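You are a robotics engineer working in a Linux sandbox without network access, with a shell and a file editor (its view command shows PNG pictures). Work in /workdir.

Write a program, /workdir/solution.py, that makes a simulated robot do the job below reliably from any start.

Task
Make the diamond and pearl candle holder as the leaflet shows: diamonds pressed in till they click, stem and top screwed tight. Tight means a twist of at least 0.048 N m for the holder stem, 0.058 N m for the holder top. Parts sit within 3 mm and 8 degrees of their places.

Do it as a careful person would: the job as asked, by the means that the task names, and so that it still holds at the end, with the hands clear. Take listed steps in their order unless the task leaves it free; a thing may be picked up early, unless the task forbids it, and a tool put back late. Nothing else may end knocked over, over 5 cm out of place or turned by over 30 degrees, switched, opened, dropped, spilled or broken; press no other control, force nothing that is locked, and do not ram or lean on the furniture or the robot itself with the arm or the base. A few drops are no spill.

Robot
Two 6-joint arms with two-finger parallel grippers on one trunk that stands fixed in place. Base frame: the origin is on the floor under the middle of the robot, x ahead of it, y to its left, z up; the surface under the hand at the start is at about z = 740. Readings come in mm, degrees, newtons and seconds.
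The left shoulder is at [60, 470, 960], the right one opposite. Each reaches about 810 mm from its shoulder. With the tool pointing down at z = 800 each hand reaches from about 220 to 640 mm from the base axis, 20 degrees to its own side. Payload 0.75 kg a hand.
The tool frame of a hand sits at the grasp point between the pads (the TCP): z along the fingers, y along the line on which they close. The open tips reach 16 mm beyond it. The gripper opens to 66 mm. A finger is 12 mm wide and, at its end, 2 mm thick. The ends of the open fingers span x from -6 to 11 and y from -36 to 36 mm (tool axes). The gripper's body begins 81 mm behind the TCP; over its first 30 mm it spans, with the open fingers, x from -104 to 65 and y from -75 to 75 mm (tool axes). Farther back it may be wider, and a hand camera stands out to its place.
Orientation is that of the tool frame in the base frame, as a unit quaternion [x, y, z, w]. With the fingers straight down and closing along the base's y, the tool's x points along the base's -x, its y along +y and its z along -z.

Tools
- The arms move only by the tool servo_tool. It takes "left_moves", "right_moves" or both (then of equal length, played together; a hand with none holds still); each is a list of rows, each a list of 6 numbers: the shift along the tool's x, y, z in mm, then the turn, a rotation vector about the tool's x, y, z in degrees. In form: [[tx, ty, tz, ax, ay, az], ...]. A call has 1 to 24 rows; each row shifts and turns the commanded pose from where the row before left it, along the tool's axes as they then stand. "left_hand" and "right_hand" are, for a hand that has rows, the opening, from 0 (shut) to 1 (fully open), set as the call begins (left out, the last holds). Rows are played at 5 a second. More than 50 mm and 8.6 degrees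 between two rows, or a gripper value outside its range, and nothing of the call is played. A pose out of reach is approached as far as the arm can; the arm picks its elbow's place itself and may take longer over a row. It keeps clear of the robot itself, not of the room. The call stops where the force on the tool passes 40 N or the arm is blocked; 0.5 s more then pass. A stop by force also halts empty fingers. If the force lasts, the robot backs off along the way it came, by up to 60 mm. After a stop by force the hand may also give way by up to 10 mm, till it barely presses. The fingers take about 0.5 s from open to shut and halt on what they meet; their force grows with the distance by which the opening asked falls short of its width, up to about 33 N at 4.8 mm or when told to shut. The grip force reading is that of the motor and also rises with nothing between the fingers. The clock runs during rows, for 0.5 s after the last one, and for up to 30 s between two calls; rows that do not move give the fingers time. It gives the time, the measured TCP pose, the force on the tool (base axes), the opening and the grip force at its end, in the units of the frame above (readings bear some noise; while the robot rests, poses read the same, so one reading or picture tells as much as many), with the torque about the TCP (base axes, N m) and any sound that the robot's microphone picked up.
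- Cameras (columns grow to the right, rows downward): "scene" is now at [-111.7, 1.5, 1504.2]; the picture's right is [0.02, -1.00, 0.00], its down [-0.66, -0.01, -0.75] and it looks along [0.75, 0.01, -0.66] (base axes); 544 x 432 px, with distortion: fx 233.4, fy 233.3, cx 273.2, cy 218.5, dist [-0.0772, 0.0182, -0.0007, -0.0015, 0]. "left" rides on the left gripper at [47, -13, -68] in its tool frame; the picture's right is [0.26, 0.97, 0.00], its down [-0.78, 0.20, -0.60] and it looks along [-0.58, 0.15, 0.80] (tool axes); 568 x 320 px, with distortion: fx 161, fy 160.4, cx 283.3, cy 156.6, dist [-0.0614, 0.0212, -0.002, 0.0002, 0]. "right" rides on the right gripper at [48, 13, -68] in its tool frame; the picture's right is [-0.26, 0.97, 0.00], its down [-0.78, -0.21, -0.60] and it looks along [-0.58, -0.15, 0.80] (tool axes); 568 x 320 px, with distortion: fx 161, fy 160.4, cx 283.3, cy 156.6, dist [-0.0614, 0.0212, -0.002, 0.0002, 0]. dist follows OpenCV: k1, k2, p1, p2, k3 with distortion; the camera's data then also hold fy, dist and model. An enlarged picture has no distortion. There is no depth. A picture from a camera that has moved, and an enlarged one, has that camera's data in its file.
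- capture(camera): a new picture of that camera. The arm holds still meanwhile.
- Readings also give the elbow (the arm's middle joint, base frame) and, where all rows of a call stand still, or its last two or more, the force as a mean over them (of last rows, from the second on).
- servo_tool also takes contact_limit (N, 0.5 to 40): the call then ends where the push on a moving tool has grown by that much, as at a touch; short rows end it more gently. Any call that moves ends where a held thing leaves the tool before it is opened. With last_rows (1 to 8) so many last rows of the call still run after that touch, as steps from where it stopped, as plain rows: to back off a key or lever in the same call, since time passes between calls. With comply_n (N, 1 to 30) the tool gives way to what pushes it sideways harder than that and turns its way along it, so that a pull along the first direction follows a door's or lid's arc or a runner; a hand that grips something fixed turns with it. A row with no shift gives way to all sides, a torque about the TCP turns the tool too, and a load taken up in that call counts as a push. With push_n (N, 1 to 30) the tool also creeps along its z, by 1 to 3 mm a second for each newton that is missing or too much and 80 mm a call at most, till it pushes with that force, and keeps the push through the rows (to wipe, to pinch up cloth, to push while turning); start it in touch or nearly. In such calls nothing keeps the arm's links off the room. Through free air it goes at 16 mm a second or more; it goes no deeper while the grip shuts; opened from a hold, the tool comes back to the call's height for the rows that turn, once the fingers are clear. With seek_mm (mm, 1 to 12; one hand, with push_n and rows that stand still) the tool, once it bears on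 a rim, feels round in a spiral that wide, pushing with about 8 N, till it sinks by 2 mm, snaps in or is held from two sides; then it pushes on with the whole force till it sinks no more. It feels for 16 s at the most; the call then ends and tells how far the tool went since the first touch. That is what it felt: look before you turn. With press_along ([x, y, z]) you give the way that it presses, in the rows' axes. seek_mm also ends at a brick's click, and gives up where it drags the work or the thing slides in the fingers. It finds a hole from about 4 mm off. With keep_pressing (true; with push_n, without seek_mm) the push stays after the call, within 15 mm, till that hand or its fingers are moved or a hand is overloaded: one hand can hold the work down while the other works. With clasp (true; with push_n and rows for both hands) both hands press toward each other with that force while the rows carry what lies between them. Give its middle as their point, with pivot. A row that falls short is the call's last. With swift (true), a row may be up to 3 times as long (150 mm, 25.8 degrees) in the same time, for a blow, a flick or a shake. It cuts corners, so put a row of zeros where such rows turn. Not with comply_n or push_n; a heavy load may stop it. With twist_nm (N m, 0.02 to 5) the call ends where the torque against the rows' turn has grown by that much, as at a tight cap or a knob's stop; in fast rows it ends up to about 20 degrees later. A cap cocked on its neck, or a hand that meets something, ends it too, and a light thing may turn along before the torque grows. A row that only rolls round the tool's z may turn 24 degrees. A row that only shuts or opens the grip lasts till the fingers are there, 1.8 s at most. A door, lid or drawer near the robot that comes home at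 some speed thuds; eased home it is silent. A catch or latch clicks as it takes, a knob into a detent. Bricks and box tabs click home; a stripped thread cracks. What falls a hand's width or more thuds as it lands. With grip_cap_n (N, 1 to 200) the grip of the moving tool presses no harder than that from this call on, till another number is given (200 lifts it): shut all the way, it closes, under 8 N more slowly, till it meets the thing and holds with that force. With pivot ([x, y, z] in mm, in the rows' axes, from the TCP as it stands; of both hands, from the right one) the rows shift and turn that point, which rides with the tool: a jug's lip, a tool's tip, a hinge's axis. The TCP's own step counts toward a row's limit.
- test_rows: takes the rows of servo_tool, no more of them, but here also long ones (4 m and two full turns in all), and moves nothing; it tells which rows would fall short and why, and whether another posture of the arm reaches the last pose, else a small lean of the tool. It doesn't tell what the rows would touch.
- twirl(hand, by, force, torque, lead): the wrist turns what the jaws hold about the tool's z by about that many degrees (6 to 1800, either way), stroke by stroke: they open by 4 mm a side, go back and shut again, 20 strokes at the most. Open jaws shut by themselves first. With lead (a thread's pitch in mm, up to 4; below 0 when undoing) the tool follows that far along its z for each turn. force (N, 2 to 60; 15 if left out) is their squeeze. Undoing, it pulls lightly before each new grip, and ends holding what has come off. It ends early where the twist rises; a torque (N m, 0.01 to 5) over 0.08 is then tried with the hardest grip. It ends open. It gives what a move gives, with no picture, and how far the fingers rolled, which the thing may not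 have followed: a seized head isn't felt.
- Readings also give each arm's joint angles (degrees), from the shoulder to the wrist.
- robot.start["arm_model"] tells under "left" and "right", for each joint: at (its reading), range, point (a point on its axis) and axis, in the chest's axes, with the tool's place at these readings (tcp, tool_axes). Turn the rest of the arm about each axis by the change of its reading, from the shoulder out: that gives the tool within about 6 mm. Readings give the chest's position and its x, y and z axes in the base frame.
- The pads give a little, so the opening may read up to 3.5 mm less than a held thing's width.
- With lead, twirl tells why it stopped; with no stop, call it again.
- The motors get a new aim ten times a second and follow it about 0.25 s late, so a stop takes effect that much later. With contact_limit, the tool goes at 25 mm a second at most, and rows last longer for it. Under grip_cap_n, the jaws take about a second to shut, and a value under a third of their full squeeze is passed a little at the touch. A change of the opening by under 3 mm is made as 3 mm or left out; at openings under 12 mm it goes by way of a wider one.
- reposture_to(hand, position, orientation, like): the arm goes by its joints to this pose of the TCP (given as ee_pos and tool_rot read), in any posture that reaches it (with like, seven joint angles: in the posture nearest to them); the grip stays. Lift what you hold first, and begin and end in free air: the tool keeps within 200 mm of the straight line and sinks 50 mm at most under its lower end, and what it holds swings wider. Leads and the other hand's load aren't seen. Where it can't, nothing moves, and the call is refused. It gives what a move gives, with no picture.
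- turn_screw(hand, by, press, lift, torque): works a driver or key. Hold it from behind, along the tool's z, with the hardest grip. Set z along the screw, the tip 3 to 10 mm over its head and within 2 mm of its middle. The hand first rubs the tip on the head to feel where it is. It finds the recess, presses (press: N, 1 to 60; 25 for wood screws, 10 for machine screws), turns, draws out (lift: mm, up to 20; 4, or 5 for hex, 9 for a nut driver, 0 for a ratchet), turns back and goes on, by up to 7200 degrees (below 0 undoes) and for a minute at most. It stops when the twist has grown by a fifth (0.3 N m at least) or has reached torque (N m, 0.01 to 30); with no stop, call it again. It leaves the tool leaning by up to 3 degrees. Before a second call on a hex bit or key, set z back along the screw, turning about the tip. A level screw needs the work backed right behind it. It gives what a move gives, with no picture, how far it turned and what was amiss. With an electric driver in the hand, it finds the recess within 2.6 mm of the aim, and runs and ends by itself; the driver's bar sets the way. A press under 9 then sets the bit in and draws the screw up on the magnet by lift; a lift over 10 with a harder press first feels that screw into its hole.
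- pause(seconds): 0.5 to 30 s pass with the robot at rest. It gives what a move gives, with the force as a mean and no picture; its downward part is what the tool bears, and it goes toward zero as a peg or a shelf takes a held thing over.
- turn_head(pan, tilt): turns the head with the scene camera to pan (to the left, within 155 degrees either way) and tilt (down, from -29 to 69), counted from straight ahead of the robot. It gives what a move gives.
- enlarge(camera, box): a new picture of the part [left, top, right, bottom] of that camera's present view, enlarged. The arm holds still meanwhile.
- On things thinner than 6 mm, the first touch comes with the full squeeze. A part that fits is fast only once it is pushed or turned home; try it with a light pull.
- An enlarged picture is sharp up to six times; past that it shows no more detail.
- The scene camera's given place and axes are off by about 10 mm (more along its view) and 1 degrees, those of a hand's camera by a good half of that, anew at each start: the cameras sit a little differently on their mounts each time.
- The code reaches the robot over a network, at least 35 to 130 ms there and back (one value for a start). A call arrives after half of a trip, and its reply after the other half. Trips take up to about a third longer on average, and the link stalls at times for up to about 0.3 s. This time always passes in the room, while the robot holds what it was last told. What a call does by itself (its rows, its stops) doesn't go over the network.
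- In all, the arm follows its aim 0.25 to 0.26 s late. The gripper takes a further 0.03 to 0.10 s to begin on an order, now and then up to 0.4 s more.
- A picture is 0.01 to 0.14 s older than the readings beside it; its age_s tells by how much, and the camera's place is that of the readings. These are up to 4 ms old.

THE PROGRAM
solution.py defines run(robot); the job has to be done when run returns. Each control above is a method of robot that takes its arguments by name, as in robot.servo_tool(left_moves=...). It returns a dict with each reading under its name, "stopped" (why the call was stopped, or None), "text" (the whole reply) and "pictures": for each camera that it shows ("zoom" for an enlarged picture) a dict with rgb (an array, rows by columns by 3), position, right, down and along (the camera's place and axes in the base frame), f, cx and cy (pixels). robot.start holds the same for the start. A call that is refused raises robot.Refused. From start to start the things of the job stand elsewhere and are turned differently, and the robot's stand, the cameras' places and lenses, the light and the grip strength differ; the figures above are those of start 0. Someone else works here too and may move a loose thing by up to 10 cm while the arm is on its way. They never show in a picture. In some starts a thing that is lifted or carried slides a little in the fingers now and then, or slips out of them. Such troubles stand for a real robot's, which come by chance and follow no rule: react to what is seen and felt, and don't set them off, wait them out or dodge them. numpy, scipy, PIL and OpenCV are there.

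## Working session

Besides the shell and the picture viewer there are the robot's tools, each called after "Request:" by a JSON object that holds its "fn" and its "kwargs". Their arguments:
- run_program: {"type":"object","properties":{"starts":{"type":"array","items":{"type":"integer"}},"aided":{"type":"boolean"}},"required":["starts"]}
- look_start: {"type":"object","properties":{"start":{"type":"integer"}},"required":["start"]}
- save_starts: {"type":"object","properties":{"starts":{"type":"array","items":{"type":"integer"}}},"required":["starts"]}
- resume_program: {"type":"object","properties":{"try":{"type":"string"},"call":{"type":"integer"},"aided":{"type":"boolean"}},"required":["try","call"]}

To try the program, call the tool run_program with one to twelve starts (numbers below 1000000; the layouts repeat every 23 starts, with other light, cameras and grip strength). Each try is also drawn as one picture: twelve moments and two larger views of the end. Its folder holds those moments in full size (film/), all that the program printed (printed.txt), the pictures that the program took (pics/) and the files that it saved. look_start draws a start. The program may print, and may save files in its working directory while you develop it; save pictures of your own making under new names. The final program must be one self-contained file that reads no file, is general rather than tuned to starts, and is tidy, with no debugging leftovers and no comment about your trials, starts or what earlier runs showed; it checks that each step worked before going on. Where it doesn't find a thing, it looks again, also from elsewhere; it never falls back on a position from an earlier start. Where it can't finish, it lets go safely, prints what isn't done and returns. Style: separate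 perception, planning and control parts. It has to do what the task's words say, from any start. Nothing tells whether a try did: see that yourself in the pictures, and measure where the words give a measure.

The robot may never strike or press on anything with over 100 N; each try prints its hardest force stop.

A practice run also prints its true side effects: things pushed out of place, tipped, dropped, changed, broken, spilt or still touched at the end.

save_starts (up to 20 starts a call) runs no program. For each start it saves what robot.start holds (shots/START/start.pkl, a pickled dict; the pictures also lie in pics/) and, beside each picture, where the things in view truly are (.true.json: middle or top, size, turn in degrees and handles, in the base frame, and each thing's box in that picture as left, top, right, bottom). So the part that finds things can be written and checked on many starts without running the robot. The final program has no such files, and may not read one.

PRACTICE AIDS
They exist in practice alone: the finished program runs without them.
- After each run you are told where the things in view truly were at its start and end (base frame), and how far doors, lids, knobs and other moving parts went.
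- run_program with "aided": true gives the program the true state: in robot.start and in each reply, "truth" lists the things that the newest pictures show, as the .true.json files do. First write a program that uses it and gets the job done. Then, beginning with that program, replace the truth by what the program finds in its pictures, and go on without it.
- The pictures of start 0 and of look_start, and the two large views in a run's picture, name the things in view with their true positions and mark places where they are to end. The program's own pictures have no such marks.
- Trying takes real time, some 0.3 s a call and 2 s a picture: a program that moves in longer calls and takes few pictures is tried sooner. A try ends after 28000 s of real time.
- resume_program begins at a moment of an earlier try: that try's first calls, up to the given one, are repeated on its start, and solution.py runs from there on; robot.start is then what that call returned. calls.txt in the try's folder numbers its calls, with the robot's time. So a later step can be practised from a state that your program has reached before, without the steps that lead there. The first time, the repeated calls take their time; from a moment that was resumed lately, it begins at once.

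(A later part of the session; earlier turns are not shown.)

View /workdir/runs/002_start0/pics/001_zoom.png

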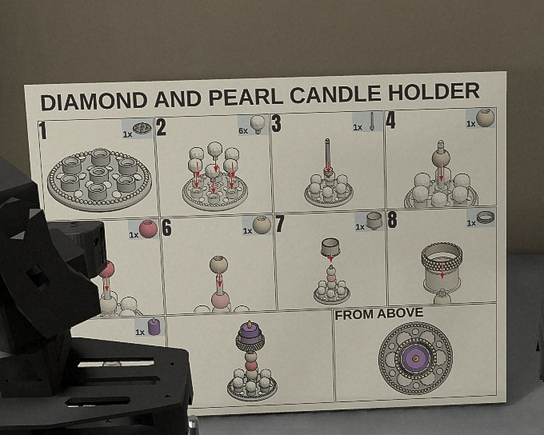

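View /workdir/runs/002_start0/pics/006_zoom.png

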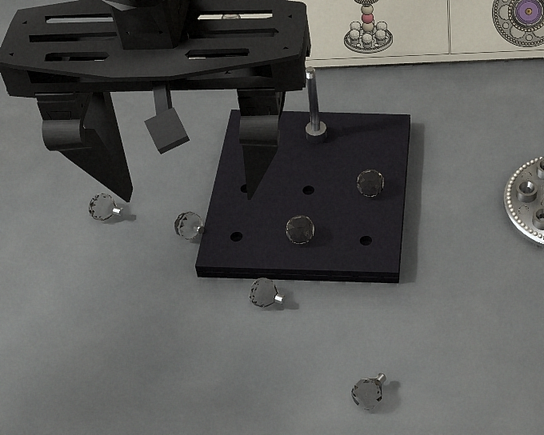

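View /workdir/runs/002_start0/pics/007_zoom.png

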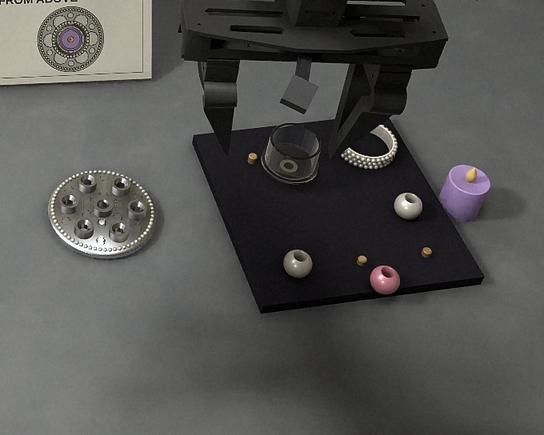

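View /workdir/runs/002_start0/film.png

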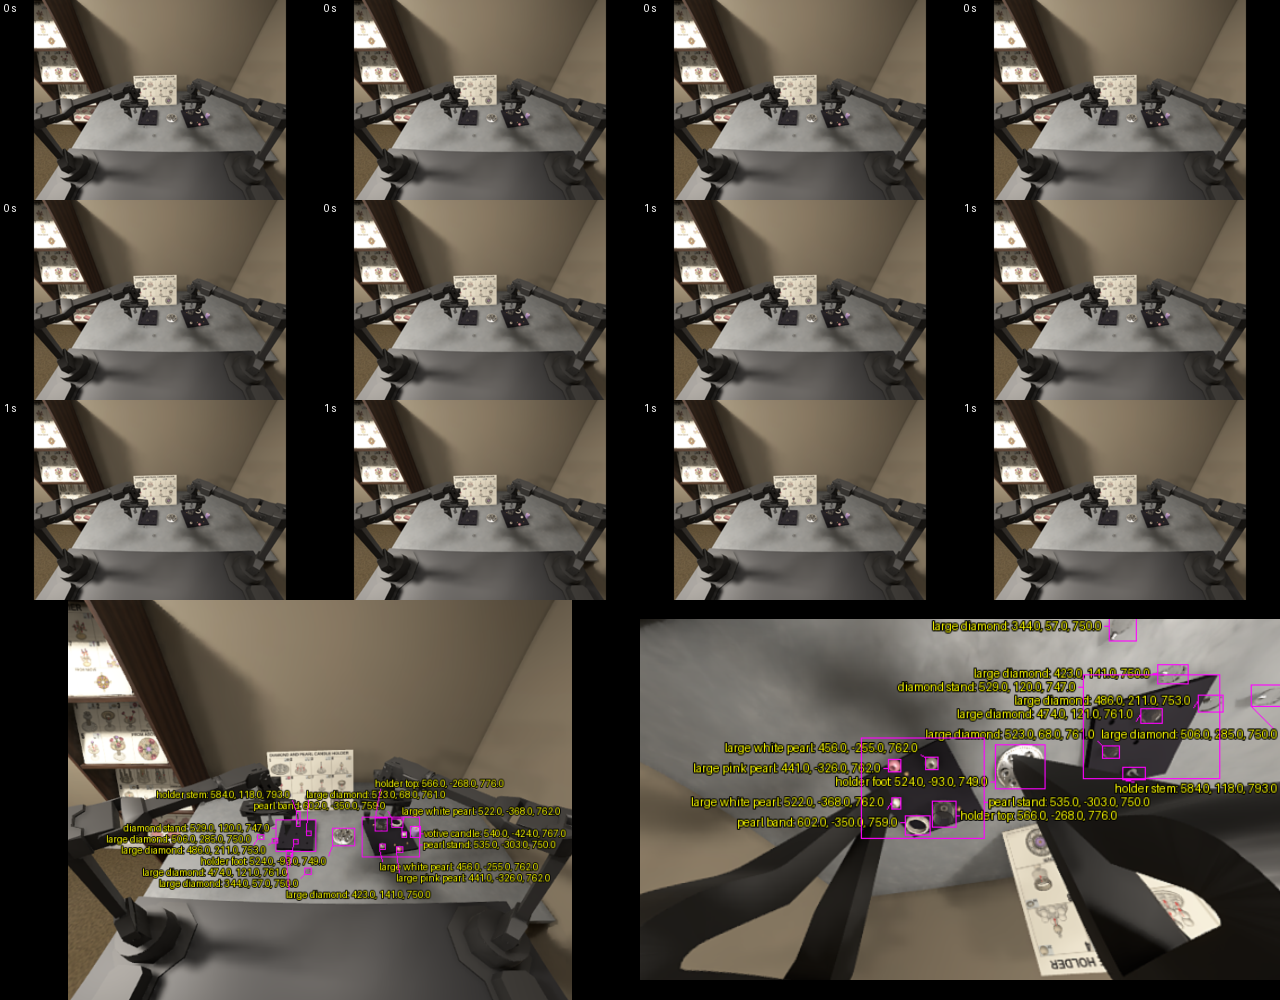

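```bash
cd /workdir; cat > /tmp/a.py <<'E'
import json,pickle
for s in range(20):
    th={}
    t=json.load(open(f'shots/{s}/pics/000_scene.true.json'))['things']
    d=pickle.load(open(f'shots/{s}/start.pkl','rb'))
    print('== start',s, d['left_ee_pos'],d['right_ee_pos'],d['head pan, tilt'],d['chest position'], d['pictures']['scene']['position'], d['pictures']['scene']['f'],d['pictures']['left']['f'],d['pictures']['right']['f'], d['pictures']['left']['rgb'].shape)
    for x in t:
        print('  ',x['name'].ljust(18),[int(v) for v in x['centre']],[int(v) for v in x['size']],int(x['yaw']),x['tilt'],[int(v) for v in x['foot_top_z']])
E
python3 /tmp/a.py > /tmp/all.txt; head -150 /tmp/all.txt; grep == /tmp/all.txt
```

```text
== start 0 [319.9, 149.8, 1018.6] [375.5, -181.5, 1010.8] [0.9, 41.4] [0.1, 0.1, 960.0] [-1.1170e+02  1.5000e+00  1.5042e+03] 233.4 161.0 161.0 (320, 568, 3)
   holder foot        [524, -93, 749] [100, 100, 18] 24 0 [740, 758]
   large white pearl  [456, -255, 762] [22, 23, 21] -80 0 [752, 773]
   large pink pearl   [441, -326, 762] [22, 23, 21] 176 0 [752, 773]
   large white pearl  [522, -368, 762] [22, 23, 21] -18 0 [752, 773]
   pearl band         [602, -350, 759] [57, 57, 14] -80 0 [752, 765]
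   votive candle      [540, -424, 767] [36, 36, 55] 127 0 [740, 795]
   large diamond      [506, 285, 750] [21, 22, 27] -106 90 [740, 761]
   large diamond      [474, 121, 761] [21, 22, 27] -91 0 [748, 775]
   large diamond      [344, 57, 750] [21, 22, 27] -37 90 [740, 761]
   large diamond      [486, 211, 753] [21, 22, 27] 117 114 [734, 772]
   large diamond      [423, 141, 750] [21, 22, 27] -111 90 [740, 761]
   large diamond      [523, 68, 761] [21, 22, 27] -91 0 [748, 775]
   holder stem        [584, 118, 793] [18, 18, 89] -91 0 [748, 837]
   holder top         [566, -268, 776] [52, 52, 48] -34 0 [752, 800]
   pearl stand        [535, -303, 750] [200, 200, 20] -80 0 [740, 760]
   diamond stand      [529, 120, 747] [160, 170, 15] -91 0 [740, 755]
== start 1 [333.1, 118.3, 1048.5] [329.0, -126.7, 1047.8] [-19.7, 43.9] [-0.2, -0.1, 960.0] [-119.3  -31.3 1500.2] 255.2 161.0 161.0 (320, 568, 3)
   holder foot        [555, -149, 749] [100, 100, 18] 65 0 [740, 758]
   large white pearl  [465, -290, 762] [22, 23, 21] -90 0 [752, 773]
   large pink pearl   [465, -350, 762] [22, 23, 21] -90 0 [752, 773]
   large white pearl  [557, -350, 762] [22, 23, 21] 107 0 [752, 773]
   pearl band         [582, -436, 759] [57, 57, 14] 28 0 [752, 765]
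   votive candle      [462, -491, 767] [36, 36, 55] 34 0 [740, 795]
   large diamond      [508, 174, 750] [21, 22, 27] 160 90 [740, 761]
   large diamond      [409, -15, 750] [21, 22, 27] 147 90 [736, 765]
   large diamond      [465, 18, 761] [21, 22, 27] -90 0 [748, 775]
   large diamond      [556, 243, 750] [21, 22, 27] 74 90 [740, 761]
   large diamond      [515, 70, 761] [21, 22, 27] -90 0 [748, 775]
   large diamond      [531, -36, 749] [21, 22, 27] -131 63 [729, 768]
   holder stem        [575, 70, 793] [18, 18, 89] -90 0 [748, 837]
   holder top         [541, -286, 776] [52, 52, 48] 99 0 [752, 800]
   diamond stand      [520, 70, 747] [160, 170, 15] -90 0 [740, 755]
   pearl stand        [535, -350, 750] [200, 200, 20] -90 0 [740, 760]
== start 2 [342.8, 238.5, 1063.7] [338.6, -95.3, 971.4] [0.1, 55.7] [-0.0, 0.1, 960.2] [-1.2710e+02  2.0000e-01  1.4822e+03] 291.3 161.0 161.0 (320, 568, 3)
   holder foot        [556, -10, 749] [100, 100, 18] 133 0 [740, 758]
   large white pearl  [495, -126, 751] [22, 23, 21] 15 67 [732, 770]
   large pink pearl   [600, -304, 762] [22, 23, 21] 150 0 [752, 773]
   large white pearl  [443, -329, 762] [22, 23, 21] -2 0 [752, 773]
   pearl band         [531, -312, 759] [57, 57, 14] 88 0 [752, 765]
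   votive candle      [510, -379, 767] [36, 36, 55] -112 0 [740, 795]
   large diamond      [518, 331, 750] [21, 22, 27] 153 90 [740, 761]
   large diamond      [465, 170, 761] [21, 22, 27] -90 0 [748, 775]
   large diamond      [465, 118, 761] [21, 22, 27] -90 0 [748, 775]
   large diamond      [533, 278, 750] [21, 22, 27] -50 90 [740, 761]
   large diamond      [382, 137, 750] [21, 22, 27] 90 90 [740, 761]
   large diamond      [515, 118, 761] [21, 22, 27] -90 0 [748, 775]
   holder stem        [575, 170, 793] [18, 18, 89] -90 0 [748, 837]
   holder top         [593, -195, 776] [52, 52, 48] -90 0 [752, 800]
   pearl stand        [535, -250, 750] [200, 200, 20] -90 0 [740, 760]
   diamond stand      [520, 170, 747] [160, 170, 15] -90 0 [740, 755]
== start 3 [373.3, 240.0, 1044.2] [333.5, -113.9, 984.9] [-4.3, 47.2] [-0.0, -0.0, 959.9] [-117.5   -6.8 1494.9] 253.2 161.0 161.0 (320, 568, 3)
   holder foot        [469, -4, 749] [100, 100, 18] -172 0 [740, 758]
   large white pearl  [493, -123, 762] [22, 23, 21] -108 0 [752, 773]
   large pink pearl   [587, -206, 762] [22, 23, 21] -138 0 [752, 773]
   large white pearl  [483, -356, 750] [22, 23, 21] 44 0 [740, 761]
   pearl band         [584, -313, 755] [57, 57, 14] 134 17 [737, 773]
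   votive candle      [506, -267, 779] [36, 36, 55] 104 0 [752, 807]
   large diamond      [599, 356, 749] [21, 22, 27] -87 63 [733, 764]
   large diamond      [465, 220, 761] [21, 22, 27] -90 0 [748, 775]
   large diamond      [465, 168, 761] [21, 22, 27] -90 0 [748, 775]
   large diamond      [457, 335, 749] [21, 22, 27] 53 63 [731, 767]
   large diamond      [626, 168, 753] [21, 22, 27] -34 180 [740, 767]
   large diamond      [515, 168, 761] [21, 22, 27] -90 0 [748, 775]
   holder stem        [575, 220, 793] [18, 18, 89] -90 0 [748, 837]
   holder top         [520, 107, 764] [52, 52, 48] -113 0 [740, 788]
   pearl stand        [535, -203, 750] [200, 200, 20] -85 0 [740, 760]
   diamond stand      [520, 220, 747] [160, 170, 15] -90 0 [740, 755]
== start 4 [358.4, 213.6, 1002.8] [274.0, -89.9, 1061.7] [-6.5, 45.4] [-0.0, -0.1, 959.8] [-116.   -10.4 1497.8] 271.0 161.0 161.0 (320, 568, 3)
   holder foot        [574, -21, 749] [100, 100, 18] -48 0 [740, 758]
   large white pearl  [536, -212, 762] [22, 23, 21] -114 0 [752, 773]
   large pink pearl   [501, -381, 751] [22, 23, 21] -54 90 [740, 762]
   large white pearl  [565, -319, 762] [22, 23, 21] 3 0 [752, 773]
   pearl band         [640, -384, 747] [57, 57, 14] 135 0 [740, 753]
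   votive candle      [598, -241, 779] [36, 36, 55] -41 0 [752, 807]
   large diamond      [588, 277, 750] [21, 22, 27] 6 90 [740, 761]
   large diamond      [515, 170, 761] [21, 22, 27] -90 0 [748, 775]
   large diamond      [515, 118, 761] [21, 22, 27] -90 0 [748, 775]
   large diamond      [559, 334, 750] [21, 22, 27] 111 90 [740, 761]
   large diamond      [475, 126, 754] [21, 22, 27] -168 122 [735, 772]
   large diamond      [639, 27, 750] [21, 22, 27] 83 90 [737, 764]
   holder stem        [625, 170, 793] [18, 18, 89] -90 0 [748, 837]
   holder top         [623, -164, 776] [52, 52, 48] -59 0 [752, 800]
   diamond stand      [570, 170, 747] [160, 170, 15] -90 0 [740, 755]
== start 5 [333.6, 251.3, 1054.5] [347.1, -61.2, 1006.8] [2.1, 57.9] [0.0, -0.1, 960.2] [-130.     2.7 1479.3] 283.9 161.0 161.0 (320, 568, 3)
   holder foot        [527, 37, 749] [100, 100, 18] -88 0 [740, 758]
   large white pearl  [514, -54, 751] [22, 23, 21] 177 113 [737, 766]
   large pink pearl   [395, -278, 750] [22, 23, 21] 127 180 [740, 761]
   large white pearl  [452, -327, 750] [22, 23, 21] 86 0 [740, 761]
   pearl band         [537, -269, 759] [57, 57, 14] -150 0 [752, 765]
   votive candle      [590, -192, 779] [36, 36, 55] 135 0 [752, 807]
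   large diamond      [497, 352, 750] [21, 22, 27] -9 90 [740, 761]
   large diamond      [465, 220, 761] [21, 22, 27] -90 0 [748, 775]
   large diamond      [333, 171, 750] [21, 22, 27] 5 90 [740, 761]
   large diamond      [574, 340, 750] [21, 22, 27] 53 90 [740, 761]
   large diamond      [515, 220, 761] [21, 22, 27] -90 0 [748, 775]
   large diamond      [515, 168, 761] [21, 22, 27] -90 0 [748, 775]
   holder stem        [575, 220, 793] [18, 18, 89] -90 0 [748, 837]
   holder top         [569, -104, 776] [52, 52, 48] -46 0 [752, 800]
   pearl stand        [535, -200, 750] [200, 200, 20] -90 0 [740, 760]
   diamond stand      [520, 220, 747] [160, 170, 15] -90 0 [740, 755]
== start 6 [325.7, 135.8, 1056.0] [280.0, -68.9, 1053.1] [-6.2, 52.1] [0.0, 0.0, 959.8] [-123.2   -9.2 1487.4] 281.7 161.0 161.0 (320, 568, 3)
   holder foot        [466, -73, 749] [100, 100, 18] 36 0 [740, 758]
   large white pearl  [546, -278, 762] [22, 23, 21] 90 0 [752, 773]
   large pink pearl   [501, -348, 762] [22, 23, 21] 177 0 [752, 773]
   large white pearl  [463, -314, 762] [22, 23, 21] 79 0 [752, 773]
   pearl band         [448, -452, 747] [57, 57, 14] 158 0 [740, 753]
   votive candle      [523, -426, 767] [36, 36, 55] 3 0 [740, 795]
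   large diamond      [467, 271, 750] [21, 22, 27] -50 90 [740, 761]
   large diamond      [486, 17, 753] [21, 22, 27] -74 180 [740, 767]
   large diamond      [609, 30, 750] [21, 22, 27] 32 90 [740, 761]
   large diamond      [515, 305, 750] [21, 22, 27] 99 90 [740, 761]
   large diamond      [515, 120, 761] [21, 22, 27] -90 0 [748, 775]
   large diamond      [590, -118, 750] [21, 22, 27] -101 90 [740, 761]
   holder stem        [575, 120, 793] [18, 18, 89] -90 0 [748, 837]
   holder top         [575, -222, 776] [52, 52, 48] -179 0 [752, 800]
   diamond stand      [520, 120, 747] [160, 170, 15] -90 0 [740, 755]
== start 7 [345.0, 235.6, 985.0] [346.8, -59.1, 974.6] [-0.5, 55.8] [0.0, 0.1, 960.1] [-1.2720e+02 -8.0000e-01  1.4822e+03] 251.8 161.0 161.0 (320, 568, 3)
   holder foot        [504, -50, 749] [100, 100, 18] -90 0 [740, 758]
   large white pearl  [465, -158, 762] [22, 23, 21] 127 0 [752, 773]
   large pink pearl   [520, -259, 762] [22, 23, 21] 60 0 [752, 773]
   large white pearl  [452, -254, 762] [22, 23, 21] 163 0 [752, 773]
   pearl band         [604, -348, 759] [57, 57, 14] -104 0 [752, 766]
   votive candle      [454, -396, 758] [36, 36, 55] -179 90 [736, 779]
   large diamond      [438, 306, 750] [21, 22, 27] 150 90 [740, 761]
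   large diamond      [410, 149, 753] [21, 22, 27] -149 180 [740, 767]
   large diamond      [465, 118, 761] [21, 22, 27] -90 0 [748, 775]
   large diamond      [486, 312, 750] [21, 22, 27] 67 90 [740, 761]
   large diamond      [515, 170, 761] [21, 22, 27] -90 0 [748, 775]
   large diamond      [543, 47, 750] [21, 22, 27] 117 90 [740, 761]
   holder stem        [575, 170, 793] [18, 18, 89] -90 0 [748, 837]
   holder top         [535, -154, 776] [52, 52, 48] 155 0 [752, 800]
   diamond stand      [520, 170, 747] [160, 170, 15] -90 0 [740, 755]
   pearl stand        [535, -250, 750] [200, 200, 20] -90 0 [740, 760]
== start 8 [378.7, 174.4, 972.4] [341.1, -86.3, 1002.5] [-12.4, 52.4] [-0.2, -0.0, 960.2] [-125.  -18. 1487.] 283.1 161.0 161.0 (320, 568, 3)
   holder foot        [512, -13, 749] [100, 100, 18] 90 0 [740, 758]
   large white pearl  [647, -191, 750] [22, 23, 21] -86 0 [740, 761]
   large pink pearl   [508, -303, 762] [22, 23, 21] -15 0 [752, 773]
   large white pearl  [600, -383, 750] [22, 23, 21] 141 0 [740, 761]
   pearl band         [443, -361, 754] [57, 57, 14] -73 15 [737, 771]
   votive candle      [516, -408, 767] [36, 36, 55] 157 0 [740, 795]
   large diamond      [602, 287, 750] [21, 22, 27] -83 90 [740, 761]
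   large diamond      [406, 227, 749] [21, 22, 27] 176 63 [731, 767]
   large diamond      [613, 157, 753] [21, 22, 27] -30 116 [737, 770]
   large diamond      [494, 314, 750] [21, 22, 27] -156 90 [740, 761]
   large diamond      [454, 67, 753] [21, 22, 27] -92 180 [740, 767]
   large diamond      [595, 40, 750] [21, 22, 27] 103 90 [740, 761]
   holder stem        [575, 170, 793] [18, 18, 89] -90 0 [748, 837]
   holder top         [570, -152, 776] [52, 52, 48] -44 0 [752, 800]
   diamond stand      [520, 170, 747] [160, 170, 15] -90 0 [740, 755]
== start 0 [319.9, 149.8, 1018.6] [375.5, -181.5, 1010.8] [0.9, 41.4] [0.1, 0.1, 960.0] [-1.1170e+02  1.5000e+00  1.5042e+03] 233.4 161.0 161.0 (320, 568, 3)
== start 1 [333.1, 118.3, 1048.5] [329.0, -126.7, 1047.8] [-19.7, 43.9] [-0.2, -0.1, 960.0] [-119.3  -31.3 1500.2] 255.2 161.0 161.0 (320, 568, 3)
== start 2 [342.8, 238.5, 1063.7] [338.6, -95.3, 971.4] [0.1, 55.7] [-0.0, 0.1, 960.2] [-1.2710e+02  2.0000e-01  1.4822e+03] 291.3 161.0 161.0 (320, 568, 3)
== start 3 [373.3, 240.0, 1044.2] [333.5, -113.9, 984.9] [-4.3, 47.2] [-0.0, -0.0, 959.9] [-117.5   -6.8 1494.9] 253.2 161.0 161.0 (320, 568, 3)
== start 4 [358.4, 213.6, 1002.8] [274.0, -89.9, 1061.7] [-6.5, 45.4] [-0.0, -0.1, 959.8] [-116.   -10.4 1497.8] 271.0 161.0 161.0 (320, 568, 3)
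== start 5 [333.6, 251.3, 1054.5] [347.1, -61.2, 1006.8] [2.1, 57.9] [0.0, -0.1, 960.2] [-130.     2.7 1479.3] 283.9 161.0 161.0 (320, 568, 3)
== start 6 [325.7, 135.8, 1056.0] [280.0, -68.9, 1053.1] [-6.2, 52.1] [0.0, 0.0, 959.8] [-123.2   -9.2 1487.4] 281.7 161.0 161.0 (320, 568, 3)
== start 7 [345.0, 235.6, 985.0] [346.8, -59.1, 974.6] [-0.5, 55.8] [0.0, 0.1, 960.1] [-1.2720e+02 -8.0000e-01  1.4822e+03] 251.8 161.0 161.0 (320, 568, 3)
== start 8 [378.7, 174.4, 972.4] [341.1, -86.3, 1002.5] [-12.4, 52.4] [-0.2, -0.0, 960.2] [-125.  -18. 1487.] 283.1 161.0 161.0 (320, 568, 3)
== start 9 [394.9, 275.2, 1059.5] [285.6, -38.7, 1053.5] [-4.7, 37.7] [0.0, 0.0, 960.0] [-108.9   -8.1 1510.5] 236.4 161.0 161.0 (320, 568, 3)
== start 10 [340.9, 241.6, 1026.4] [281.2, -65.0, 1053.7] [-8.8, 52.5] [0.1, 0.0, 960.0] [-124.1  -12.8 1486.8] 227.6 161.0 161.0 (320, 568, 3)
== start 11 [406.0, 365.7, 1058.2] [310.6, -557.9, 1046.2] [8.2, 56.0] [-0.0, 0.2, 960.0] [-128.3   11.4 1481.8] 237.3 161.0 161.0 (320, 568, 3)
== start 12 [452.7, 373.1, 977.9] [338.9, -96.2, 976.0] [2.2, 45.0] [0.0, 0.0, 960.0] [-115.     3.5 1498.4] 282.5 161.0 161.0 (320, 568, 3)
== start 13 [354.3, 221.0, 986.8] [367.7, -659.3, 981.4] [-1.9, 62.8] [-0.2, -0.0, 960.1] [-136.7   -2.4 1473. ] 226.2 161.0 161.0 (320, 568, 3)
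== start 14 [382.0, 302.3, 1061.8] [283.9, -53.1, 1058.1] [5.1, 51.3] [-0.1, 0.1, 960.1] [-122.1    7.6 1488.6] 306.5 161.0 161.0 (320, 568, 3)
== start 15 [353.6, 221.8, 1018.1] [335.2, -108.1, 991.9] [-14.7, 50.9] [0.0, -0.1, 960.0] [-124.2  -21.7 1489.1] 226.2 161.0 161.0 (320, 568, 3)
== start 16 [323.6, 141.6, 991.3] [323.4, -141.8, 1016.4] [1.9, 49.3] [0.1, 0.2, 960.0] [-119.6    2.8 1491.6] 300.8 161.0 161.0 (320, 568, 3)
== start 17 [436.3, 356.5, 1058.4] [283.3, -51.7, 1055.6] [-7.5, 37.5] [0.0, -0.1, 960.0] [-109.2  -12.9 1510.9] 242.1 161.0 161.0 (320, 568, 3)
== start 18 [444.7, 300.0, 984.8] [285.3, -44.5, 1047.3] [8.7, 43.7] [0.2, -0.0, 960.0] [-114.8   14.1 1500.5] 241.3 161.0 161.0 (320, 568, 3)
== start 19 [323.0, 144.2, 1021.9] [344.0, -71.9, 975.1] [-2.8, 52.2] [-0.1, 0.1, 960.0] [-122.9   -4.2 1487.2] 307.8 161.0 161.0 (320, 568, 3)
```

```bash
cd /workdir; sed -n 150,400p /tmp/all.txt | cut -c1-75 | sed 's/large //; s/\[[0-9]*, [0-9]*, [0-9]*\] \(-\?[0-9]* [0-9]* \[\)/\1/; s/   */ /g'
```

```text
 diamond stand [520, 170, 747] -90 0 [740, 755]
 pearl stand [535, -250, 750] -90 0 [740, 760]
== start 9 [394.9, 275.2, 1059.5] [285.6, -38.7, 1053.5] [-4.7, 37.7] [0.0,
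 holder foot [498, 15, 749] -37 0 [740, 758]
 white pearl [515, -171, 762] -21 0 [752, 773]
 pink pearl [556, -317, 750] 121 0 [740, 761]
 white pearl [636, -324, 750] 148 0 [740, 761]
 pearl band [486, -239, 759] -37 0 [752, 765]
 votive candle [579, -250, 779] 14 0 [752, 807]
 diamond [592, 359, 750] 15 90 [740, 761]
 diamond [442, 143, 749] -92 63 [733, 764]
 diamond [515, 168, 761] -90 0 [748, 775]
 diamond [506, 367, 750] -178 90 [740, 761]
 diamond [565, 220, 761] -90 0 [748, 775]
 diamond [643, -41, 750] -110 90 [740, 761]
 holder stem [625, 220, 793] -90 0 [748, 837]
 holder top [634, 31, 764] 93 0 [740, 788]
 diamond stand [570, 220, 747] -90 0 [740, 755]
== start 10 [340.9, 241.6, 1026.4] [281.2, -65.0, 1053.7] [-8.8, 52.5] [0.1
 holder foot [462, 63, 749] 98 0 [740, 758]
 white pearl [500, -108, 762] 15 0 [752, 773]
 pink pearl [482, -305, 750] -65 0 [740, 761]
 white pearl [534, -307, 750] -13 0 [740, 761]
 pearl band [427, -160, 758] -29 24 [736, 779]
 votive candle [594, -232, 779] 118 0 [752, 807]
 diamond [514, 414, 750] 104 90 [740, 761]
 diamond [412, 186, 750] -42 90 [740, 761]
 diamond [657, 241, 750] -65 90 [740, 761]
 diamond [612, 380, 750] -24 90 [740, 761]
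 diamond [425, 353, 749] 123 63 [729, 768]
 diamond [565, 143, 750] -9 90 [740, 761]
 holder stem [575, 270, 793] -90 0 [748, 837]
 holder top [573, -36, 764] -15 0 [740, 788]
 diamond stand [520, 270, 747] -90 0 [740, 755]
 pearl stand [531, -154, 750] -93 0 [740, 760]
== start 11 [406.0, 365.7, 1058.2] [310.6, -557.9, 1046.2] [8.2, 56.0] [-0.
 holder foot [463, 159, 749] 106 0 [740, 758]
 white pearl [451, -18, 762] -54 0 [752, 773]
 pink pearl [469, -225, 750] 172 0 [740, 761]
 white pearl [525, -195, 762] 36 0 [752, 773]
 pearl band [436, -143, 759] -28 0 [752, 766]
 votive candle [605, -226, 767] 61 0 [740, 795]
 diamond [326, 367, 750] 24 90 [740, 761]
 diamond [412, 329, 753] 180 180 [740, 767]
 diamond [465, 268, 761] -90 0 [748, 775]
 diamond [504, 436, 750] 53 90 [740, 761]
 diamond [515, 320, 761] -90 0 [748, 775]
 diamond [515, 268, 761] -90 0 [748, 775]
 holder stem [575, 320, 793] -90 0 [748, 837]
 holder top [552, 25, 763] -148 45 [720, 805]
 diamond stand [520, 320, 747] -90 0 [740, 755]
== start 12 [452.7, 373.1, 977.9] [338.9, -96.2, 976.0] [2.2, 45.0] [0.0, 0
 holder foot [534, 18, 749] -158 0 [740, 758]
 white pearl [632, -184, 762] -9 0 [752, 773]
 pink pearl [612, -328, 750] -150 0 [740, 761]
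 white pearl [531, -251, 762] -112 0 [752, 773]
 pearl band [551, -358, 747] -95 0 [740, 753]
 votive candle [451, -340, 758] 6 90 [737, 779]
 diamond [519, 352, 750] 168 90 [740, 761]
 diamond [499, 118, 750] -153 90 [740, 761]
 diamond [341, 136, 750] 103 90 [740, 761]
 diamond [604, 340, 749] -13 63 [729, 768]
 diamond [515, 220, 761] -90 0 [748, 775]
 diamond [551, 119, 750] 61 90 [740, 761]
 holder stem [575, 220, 793] -90 0 [748, 837]
 holder top [577, -105, 776] -21 0 [752, 800]
 diamond stand [520, 220, 747] -90 0 [740, 755]
 pearl stand [534, -186, 750] -88 0 [740, 760]
== start 13 [354.3, 221.0, 986.8] [367.7, -659.3, 981.4] [-1.9, 62.8] [-0.2
 holder foot [460, -12, 749] 84 0 [740, 758]
 white pearl [516, -180, 762] 163 0 [752, 773]
 pink pearl [606, -201, 762] 18 0 [752, 773]
 white pearl [469, -316, 751] -171 90 [737, 766]
 pearl band [604, -303, 758] 58 25 [735, 781]
 votive candle [521, -331, 767] 78 0 [740, 795]
 diamond [521, 358, 750] 30 90 [740, 761]
 diamond [409, 133, 750] 18 90 [740, 761]
 diamond [392, 181, 749] 100 63 [733, 764]
 diamond [588, 359, 750] -79 90 [740, 761]
 diamond [316, 179, 750] 155 90 [740, 761]
 diamond [590, -55, 750] -41 90 [740, 761]
 holder stem [575, 220, 793] -90 0 [748, 837]
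 holder top [523, -118, 776] -166 0 [752, 800]
 diamond stand [520, 220, 747] -90 0 [740, 755]
== start 14 [382.0, 302.3, 1061.8] [283.9, -53.1, 1058.1] [5.1, 51.3] [-0.1
 holder foot [446, 65, 749] -57 0 [740, 758]
 white pearl [500, -124, 762] -152 0 [752, 773]
 pink pearl [442, -293, 750] -128 0 [740, 761]
 white pearl [466, -242, 762] 5 0 [752, 773]
 pearl band [551, -215, 759] 94 0 [752, 765]
 votive candle [539, -282, 767] 8 0 [740, 795]
 diamond [492, 360, 754] 91 122 [735, 772]
 diamond [465, 270, 761] -90 0 [748, 775]
 diamond [465, 218, 761] -90 0 [748, 775]
 diamond [633, 296, 750] -171 90 [740, 761]
 diamond [632, 158, 750] 173 90 [740, 761]
 diamond [528, 175, 750] -85 90 [740, 761]
 holder stem [575, 270, 793] -90 0 [748, 837]
 holder top [577, -19, 764] 103 0 [740, 788]
 diamond stand [520, 270, 747] -90 0 [740, 755]
 pearl stand [525, -147, 750] -90 0 [740, 760]
== start 15 [353.6, 221.8, 1018.1] [335.2, -108.1, 991.9] [-14.7, 50.9] [0.
 holder foot [524, -23, 749] -93 0 [740, 758]
 white pearl [454, -201, 762] -151 0 [752, 773]
 pink pearl [465, -250, 762] -90 0 [752, 773]
 white pearl [455, -363, 750] -174 0 [740, 761]
 pearl band [523, -334, 759] 167 0 [752, 765]
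 votive candle [604, -381, 767] -134 0 [740, 795]
 diamond [432, 309, 750] -34 90 [740, 761]
 diamond [465, 170, 761] -90 0 [748, 775]
 diamond [460, 27, 750] 91 90 [737, 764]
 diamond [509, 266, 754] 100 122 [735, 772]
 diamond [515, 170, 761] -90 0 [748, 775]
 diamond [575, 64, 750] 170 90 [740, 761]
 holder stem [575, 170, 793] -90 0 [748, 837]
 holder top [559, -134, 764] -30 0 [740, 788]
 diamond stand [520, 170, 747] -90 0 [740, 755]
 pearl stand [535, -250, 750] -90 0 [740, 760]
== start 16 [323.6, 141.6, 991.3] [323.4, -141.8, 1016.4] [1.9, 49.3] [0.1,
 holder foot [568, -83, 749] 57 0 [740, 758]
 white pearl [538, -212, 762] -141 0 [752, 773]
 pink pearl [482, -447, 750] -85 0 [740, 761]
 white pearl [559, -311, 762] -125 0 [752, 773]
 pearl band [488, -378, 756] -161 21 [738, 775]
 votive candle [611, -452, 767] -165 0 [740, 795]
 diamond [460, 131, 754] -162 143 [735, 774]
 diamond [515, 120, 761] -90 0 [748, 775]
 diamond [426, 86, 750] 63 90 [740, 761]
 diamond [580, 290, 750] -21 90 [740, 761]
 diamond [687, 126, 750] -77 90 [740, 761]
 diamond [565, 68, 761] -90 0 [748, 775]
 holder stem [625, 120, 793] -90 0 [748, 837]
 holder top [615, -212, 776] -68 0 [752, 800]
 diamond stand [570, 120, 747] -90 0 [740, 755]
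 pearl stand [584, -298, 750] -93 0 [740, 760]
== start 17 [436.3, 356.5, 1058.4] [283.3, -51.7, 1055.6] [-7.5, 37.5] [0.0
 holder foot [447, -23, 749] -99 0 [740, 758]
 white pearl [599, -181, 762] -72 0 [752, 773]
 pink pearl [457, -186, 762] -64 0 [752, 773]
 white pearl [541, -193, 762] 92 0 [752, 773]
 pearl band [533, -270, 759] -24 0 [752, 765]
 votive candle [468, -355, 758] -3 90 [737, 779]
 diamond [436, 327, 750] -2 90 [740, 761]
 diamond [434, 222, 754] -164 122 [735, 772]
 diamond [482, 156, 761] -85 0 [748, 775]
 diamond [604, 340, 750] 143 90 [740, 761]
 diamond [527, 212, 761] -85 0 [748, 775]
 diamond [593, 56, 750] -156 90 [740, 761]
 holder stem [587, 217, 793] -85 0 [748, 837]
 holder top [586, -112, 776] 94 0 [752, 800]
 diamond stand [532, 213, 747] -85 0 [740, 755]
 pearl stand [535, -200, 750] -90 0 [740, 760]
== start 18 [444.7, 300.0, 984.8] [285.3, -44.5, 1047.3] [8.7, 43.7] [0.2, 
 holder foot [468, 21, 749] -87 0 [740, 758]
 white pearl [662, -199, 751] -58 113 [732, 770]
 pink pearl [471, -191, 762] -92 0 [752, 773]
 white pearl [521, -324, 751] -9 90 [735, 767]
 pearl band [449, -322, 747] -125 0 [740, 753]
 votive candle [523, -230, 779] -132 0 [752, 807]
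 diamond [441, 339, 749] -4 63 [729, 768]
 diamond [465, 220, 761] -90 0 [748, 775]
 diamond [465, 168, 761] -90 0 [748, 775]
 diamond [451, 361, 750] -55 90 [740, 761]
 diamond [624, 289, 749] 5 63 [729, 768]
 diamond [575, 130, 750] -54 90 [736, 765]
 holder stem [575, 220, 793] -90 0 [748, 837]
 holder top [547, -144, 776] 180 0 [752, 800]
 diamond stand [520, 220, 747] -90 0 [740, 755]
 pearl stand [541, -193, 750] -92 0 [740, 760]
== start 19 [323.0, 144.2, 1021.9] [344.0, -71.9, 975.1] [-2.8, 52.2] [-0.1
 holder foot [473, -43, 749] -48 0 [740, 758]
 white pearl [478, -167, 762] 174 0 [752, 773]
 pink pearl [523, -326, 762] -154 0 [752, 773]
 white pearl [460, -386, 750] 6 0 [740, 761]
 pearl band [451, -243, 759] 102 0 [752, 765]
 votive candle [552, -254, 779] -1 0 [752, 807]
 diamond [579, 297, 750] 148 90 [740, 761]
 diamond [427, 155, 754] -141 120 [737, 770]
 diamond [593, 40, 750] 69 90 [736, 765]
 diamond [439, 317, 750] -44 90 [740, 761]
 diamond [515, 170, 761] -90 0 [748, 775]
 diamond [574, -6, 750] -95 90 [740, 761]
 holder stem [575, 170, 793] -90 0 [748, 837]
 holder top [593, -195, 776] -90 0 [752, 800]
 diamond stand [520, 170, 747] -90 0 [740, 755]
 pearl stand [535, -250, 750] -90 0 [740, 760]
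```

```bash
cd /workdir; cat > /tmp/m.py <<'E'
import pickle,cv2,numpy as np
ims=[]
for s in range(1,13):
    d=pickle.load(open(f'shots/{s}/start.pkl','rb'))
    ims.append(d['pictures']['scene']['rgb'][:, :, ::-1])
im=np.vstack([np.hstack(ims[i*3:i*3+3]) for i in range(4)])
cv2.imwrite('/tmp/m.png',im)
E
python3 /tmp/m.py; python3 -c "
import cv2,scipy,numpy;print(cv2.__version__,scipy.__version__,numpy.__version__)"; pip list 2>/dev/null; which gcc g++ cc
```

```text
4.12.0 1.16.1 2.3.5which: no gcc in (/usr/local/sbin:/usr/local/bin:/usr/sbin:/usr/bin:/sbin:/bin)
which: no g++ in (/usr/local/sbin:/usr/local/bin:/usr/sbin:/usr/bin:/sbin:/bin)
which: no cc in (/usr/local/sbin:/usr/local/bin:/usr/sbin:/usr/bin:/sbin:/bin)
```

View /tmp/m.png

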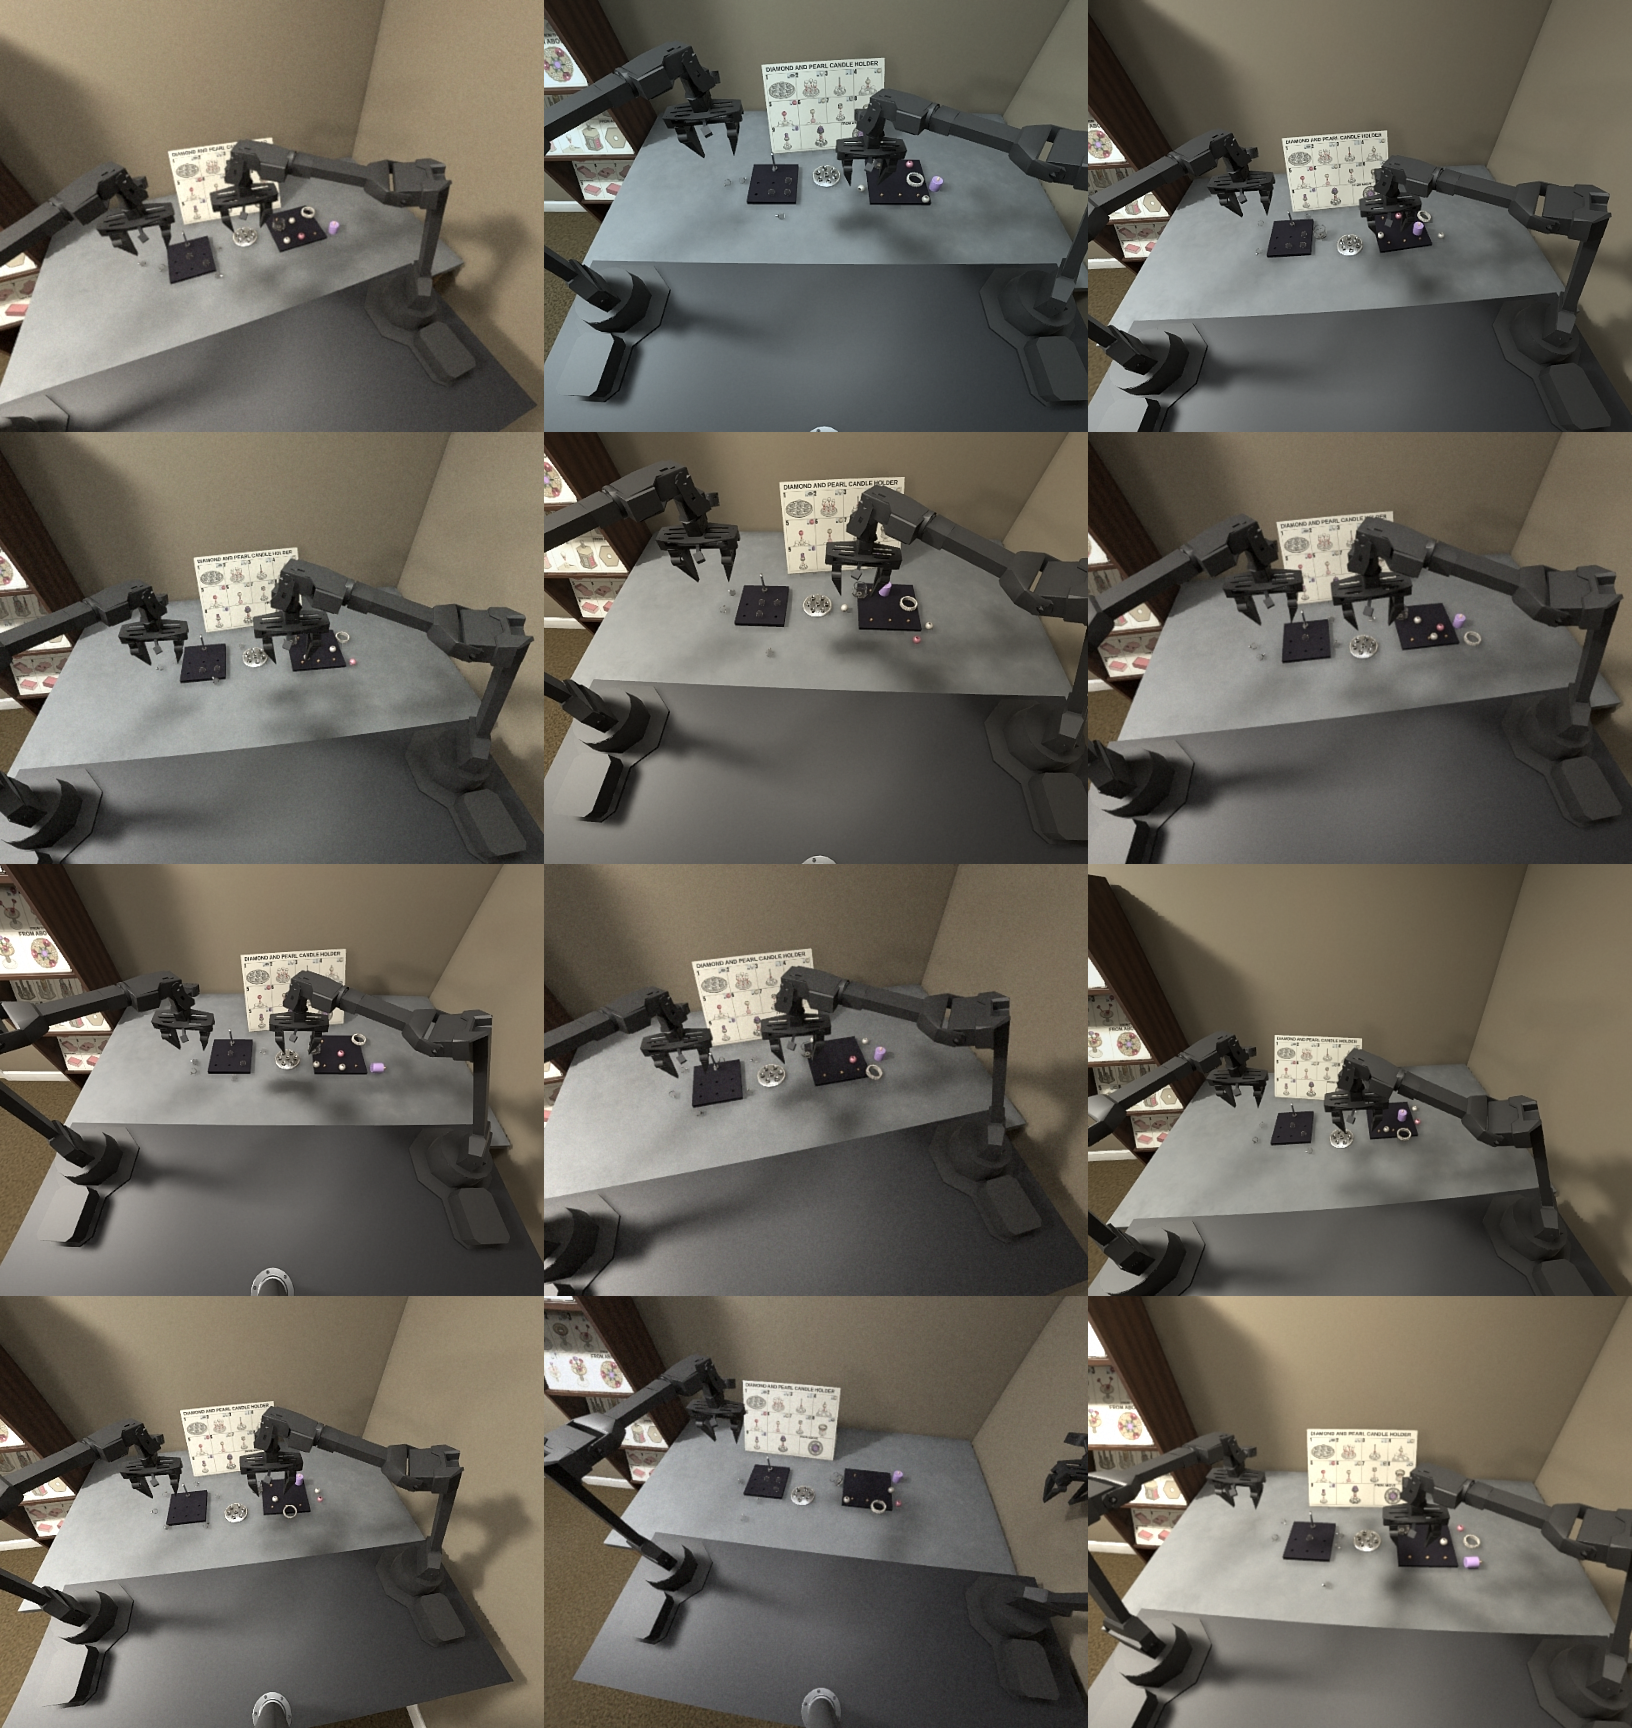

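```bash
cd /workdir; cat > solution.py <<'E'
import numpy as np, json, time
from scipy.spatial.transform import Rotation as Rot
np.set_printoptions(precision=2,suppress=True,linewidth=200)
def pose(r,h): return np.array(r[h+'_ee_pos']), Rot.from_quat(r[h+'_tool_rot'])
def show(tag,r,h):
    p,R=pose(r,h)
    print(tag,r['time'],p,(R*Rot.from_quat([0,1,0,0]).inv()).as_rotvec(degrees=True),r[h+'_force'],r[h+'_joint angles'],r[h+'_finger_gap'],r['stopped'],list(r.get('pictures',{}).keys()))
def run(robot):
    s=robot.start
    show('s',s,'left')
    r=robot.servo_tool(left_moves=[[0,0,0,0,0,0]]*3)
    print(r['text']); print(r.keys())
    show('0',r,'left')
    for i in range(3):
        r=robot.servo_tool(left_moves=[[0,0,0,0,0,0]]*3); show('0',r,'left')
    for m in ([0,30,0],[0,30,0],[0,-30,0],[0,-30,0],[0,0,30],[0,0,-30],[-30,0,0],[30,0,0],[0,1,0],[0,1,0],[0,1,0],[0,1,0],[0,-1,0],[0,-1,0],[0,-1,0],[0,-1,0],[0,0,1],[0,0,1],[0,0,1],[0,0,-1],[0,0,-1],[0,0,-1]):
        r=robot.servo_tool(left_moves=[m+[0,0,0]]); show(str(m),r,'left')
    r=robot.pause(seconds=1); show('p',r,'left')
    r=robot.servo_tool(left_moves=[[0,40,0,0,0,0]]*7,right_moves=[[0,-40,0,0,0,0]]*7); show('away',r,'left')
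    r=robot.capture(camera='scene'); print(r.keys(), r['text'])
    for box in ([215,160,265,197],[260,160,310,197],[215,185,265,222],[260,185,310,222],[275,235,320,272],[320,228,385,280],[200,225,270,300]):
        r=robot.enlarge(camera='scene',box=box)
    print(r.keys())
    r=robot.test_rows(left_moves=[[0,0,200,0,0,0],[-200,0,0,0,0,0],[-200,0,0,0,0,0]]); print(r)
E
```

```text
(no output)
```

Request:
{"fn": "run_program", "kwargs": {"starts": [0], "aided": true}}

```text
start 0: the program ran to its end; ended at 27 s after 37 calls; force stops 0; side effects: none; picture: runs/003_start0/film.png
truly, at the start (base frame, mm): holder foot middle [524.0, -93.0, 749.0], turned 24.0 degrees; large white pearl middle [456.0, -255.0, 762.0], turned -80.0 degrees; large pink pearl middle [441.0, -326.0, 762.0], turned 176.0 degrees; large white pearl middle [522.0, -368.0, 762.0], turned -18.0 degrees; pearl band middle [602.0, -350.0, 759.0], turned -80.0 degrees; votive candle middle [540.0, -424.0, 767.0], turned 127.0 degrees; large diamond middle [506.0, 285.0, 750.0], turned -106.0 degrees; large diamond middle [474.0, 121.0, 761.0], turned -91.0 degrees; large diamond middle [344.0, 57.0, 750.0], turned -37.0 degrees; large diamond middle [486.0, 211.0, 753.0], turned 117.0 degrees; large diamond middle [423.0, 141.0, 750.0], turned -111.0 degrees; large diamond middle [523.0, 68.0, 761.0], turned -91.0 degrees; holder stem middle [584.0, 118.0, 793.0], turned -91.0 degrees; holder top middle [566.0, -268.0, 776.0], turned -34.0 degrees; pearl stand middle [535.0, -303.0, 750.0], turned -80.0 degrees; diamond stand middle [529.0, 120.0, 747.0], turned -91.0 degrees
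truly, at the end (base frame, mm): holder foot middle [524.0, -93.0, 749.0], turned 24.0 degrees; large white pearl middle [456.0, -255.0, 762.0], turned -80.0 degrees; large pink pearl middle [441.0, -326.0, 762.0], turned 176.0 degrees; large white pearl middle [522.0, -368.0, 762.0], turned -18.0 degrees; pearl band middle [602.0, -350.0, 759.0], turned -80.0 degrees; votive candle middle [540.0, -424.0, 767.0], turned 127.0 degrees; large diamond middle [506.0, 285.0, 750.0], turned -106.0 degrees; large diamond middle [474.0, 121.0, 761.0], turned -91.0 degrees; large diamond middle [344.0, 57.0, 750.0], turned -37.0 degrees; large diamond middle [486.0, 211.0, 753.0], turned 117.0 degrees; large diamond middle [423.0, 141.0, 750.0], turned -111.0 degrees; large diamond middle [523.0, 68.0, 761.0], turned -91.0 degrees; holder stem middle [584.0, 118.0, 793.0], turned -91.0 degrees; holder top middle [566.0, -268.0, 776.0], turned -34.0 degrees; pearl stand middle [535.0, -303.0, 750.0], turned -80.0 degrees
 3 (row 3: joint 2 at its end (1 is at the shoulder); short by 61.0 mm and 0.0 degrees; no clear posture reaches the last pose from here)', 'left hand would fall short': 'row 3 (row 3: joint 2 at its end (1 is at the shoulder); short by 61.0 mm and 0.0 degrees; no clear posture reaches the last pose from here)', 'truth': [{'name': 'holder foot', 'centre': [524.0, -93.0, 749.0], 'size': [100.0, 100.0, 18.0], 'yaw': 24.0, 'tilt': 0, 'foot_top_z': [740.0, 758.0]}, {'name': 'large white pearl', 'centre': [456.0, -255.0, 762.0], 'size': [22.0, 23.0, 21.0], 'yaw': -80.0, 'tilt': 0, 'foot_top_z': [752.0, 773.0]}, {'name': 'large pink pearl', 'centre': [441.0, -326.0, 762.0], 'size': [22.0, 23.0, 21.0], 'yaw': 176.0, 'tilt': 0, 'foot_top_z': [752.0, 773.0]}, {'name': 'large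 white pearl', 'centre': [522.0, -368.0, 762.0], 'size': [22.0, 23.0, 21.0], 'yaw': -18.0, 'tilt': 0, 'foot_top_z': [752.0, 773.0]}, {'name': 'pearl band', 'centre': [602.0, -350.0, 759.0], 'size': [57.0, 57.0, 14.0], 'yaw': -80.0, 'tilt': 0, 'foot_top_z': [752.0, 765.0]}, {'name': 'votive candle', 'centre': [540.0, -424.0, 767.0], 'size': [36.0, 36.0, 55.0], 'yaw': 127.0, 'tilt': 0, 'foot_top_z': [740.0, 795.0]}, {'name': 'large diamond', 'centre': [506.0, 285.0, 750.0], 'size': [21.0, 22.0, 27.0], 'yaw': -106.0, 'tilt': 90, 'foot_top_z': [740.0, 761.0]}, {'name': 'large diamond', 'centre': [474.0, 121.0, 761.0], 'size': [21.0, 22.0, 27.0], 'yaw': -91.0, 'tilt': 0, 'foot_top_z': [748.0, 775.0]}, {'name': 'large diamond', 'centre': [344.0, 57.0, 750.0], 'size': [21.0, 22.0, 27.0], 'yaw': -37.0, 'tilt': 90, 'foot_top_z': [740.0, 761.0]}, {'name': 'large diamond', 'centre': [486.0, 211.0, 753.0], 'size': [21.0, 22.0, 27.0], 'yaw': 117.0, 'tilt': 114, 'foot_top_z': [734.0, 772.0]}, {'name': 'large diamond', 'centre': [423.0, 141.0, 750.0], 'size': [21.0, 22.0, 27.0], 'yaw': -111.0, 'tilt': 90, 'foot_top_z': [740.0, 761.0]}, {'name': 'large diamond', 'centre': [523.0, 68.0, 761.0], 'size': [21.0, 22.0, 27.0], 'yaw': -91.0, 'tilt': 0, 'foot_top_z': [748.0, 775.0]}, {'name': 'holder stem', 'centre': [584.0, 118.0, 793.0], 'size': [18.0, 18.0, 89.0], 'yaw': -91.0, 'tilt': 0, 'foot_top_z': [748.0, 837.0]}, {'name': 'holder top', 'centre': [566.0, -268.0, 776.0], 'size': [52.0, 52.0, 48.0], 'yaw': -34.0, 'tilt': 0, 'foot_top_z': [752.0, 800.0]}, {'name': 'pearl stand', 'centre': [535.0, -303.0, 750.0], 'size': [200.0, 200.0, 20.0], 'yaw': -80.0, 'tilt': 0, 'foot_top_z': [740.0, 760.0]}], 'pictures': {}}
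```

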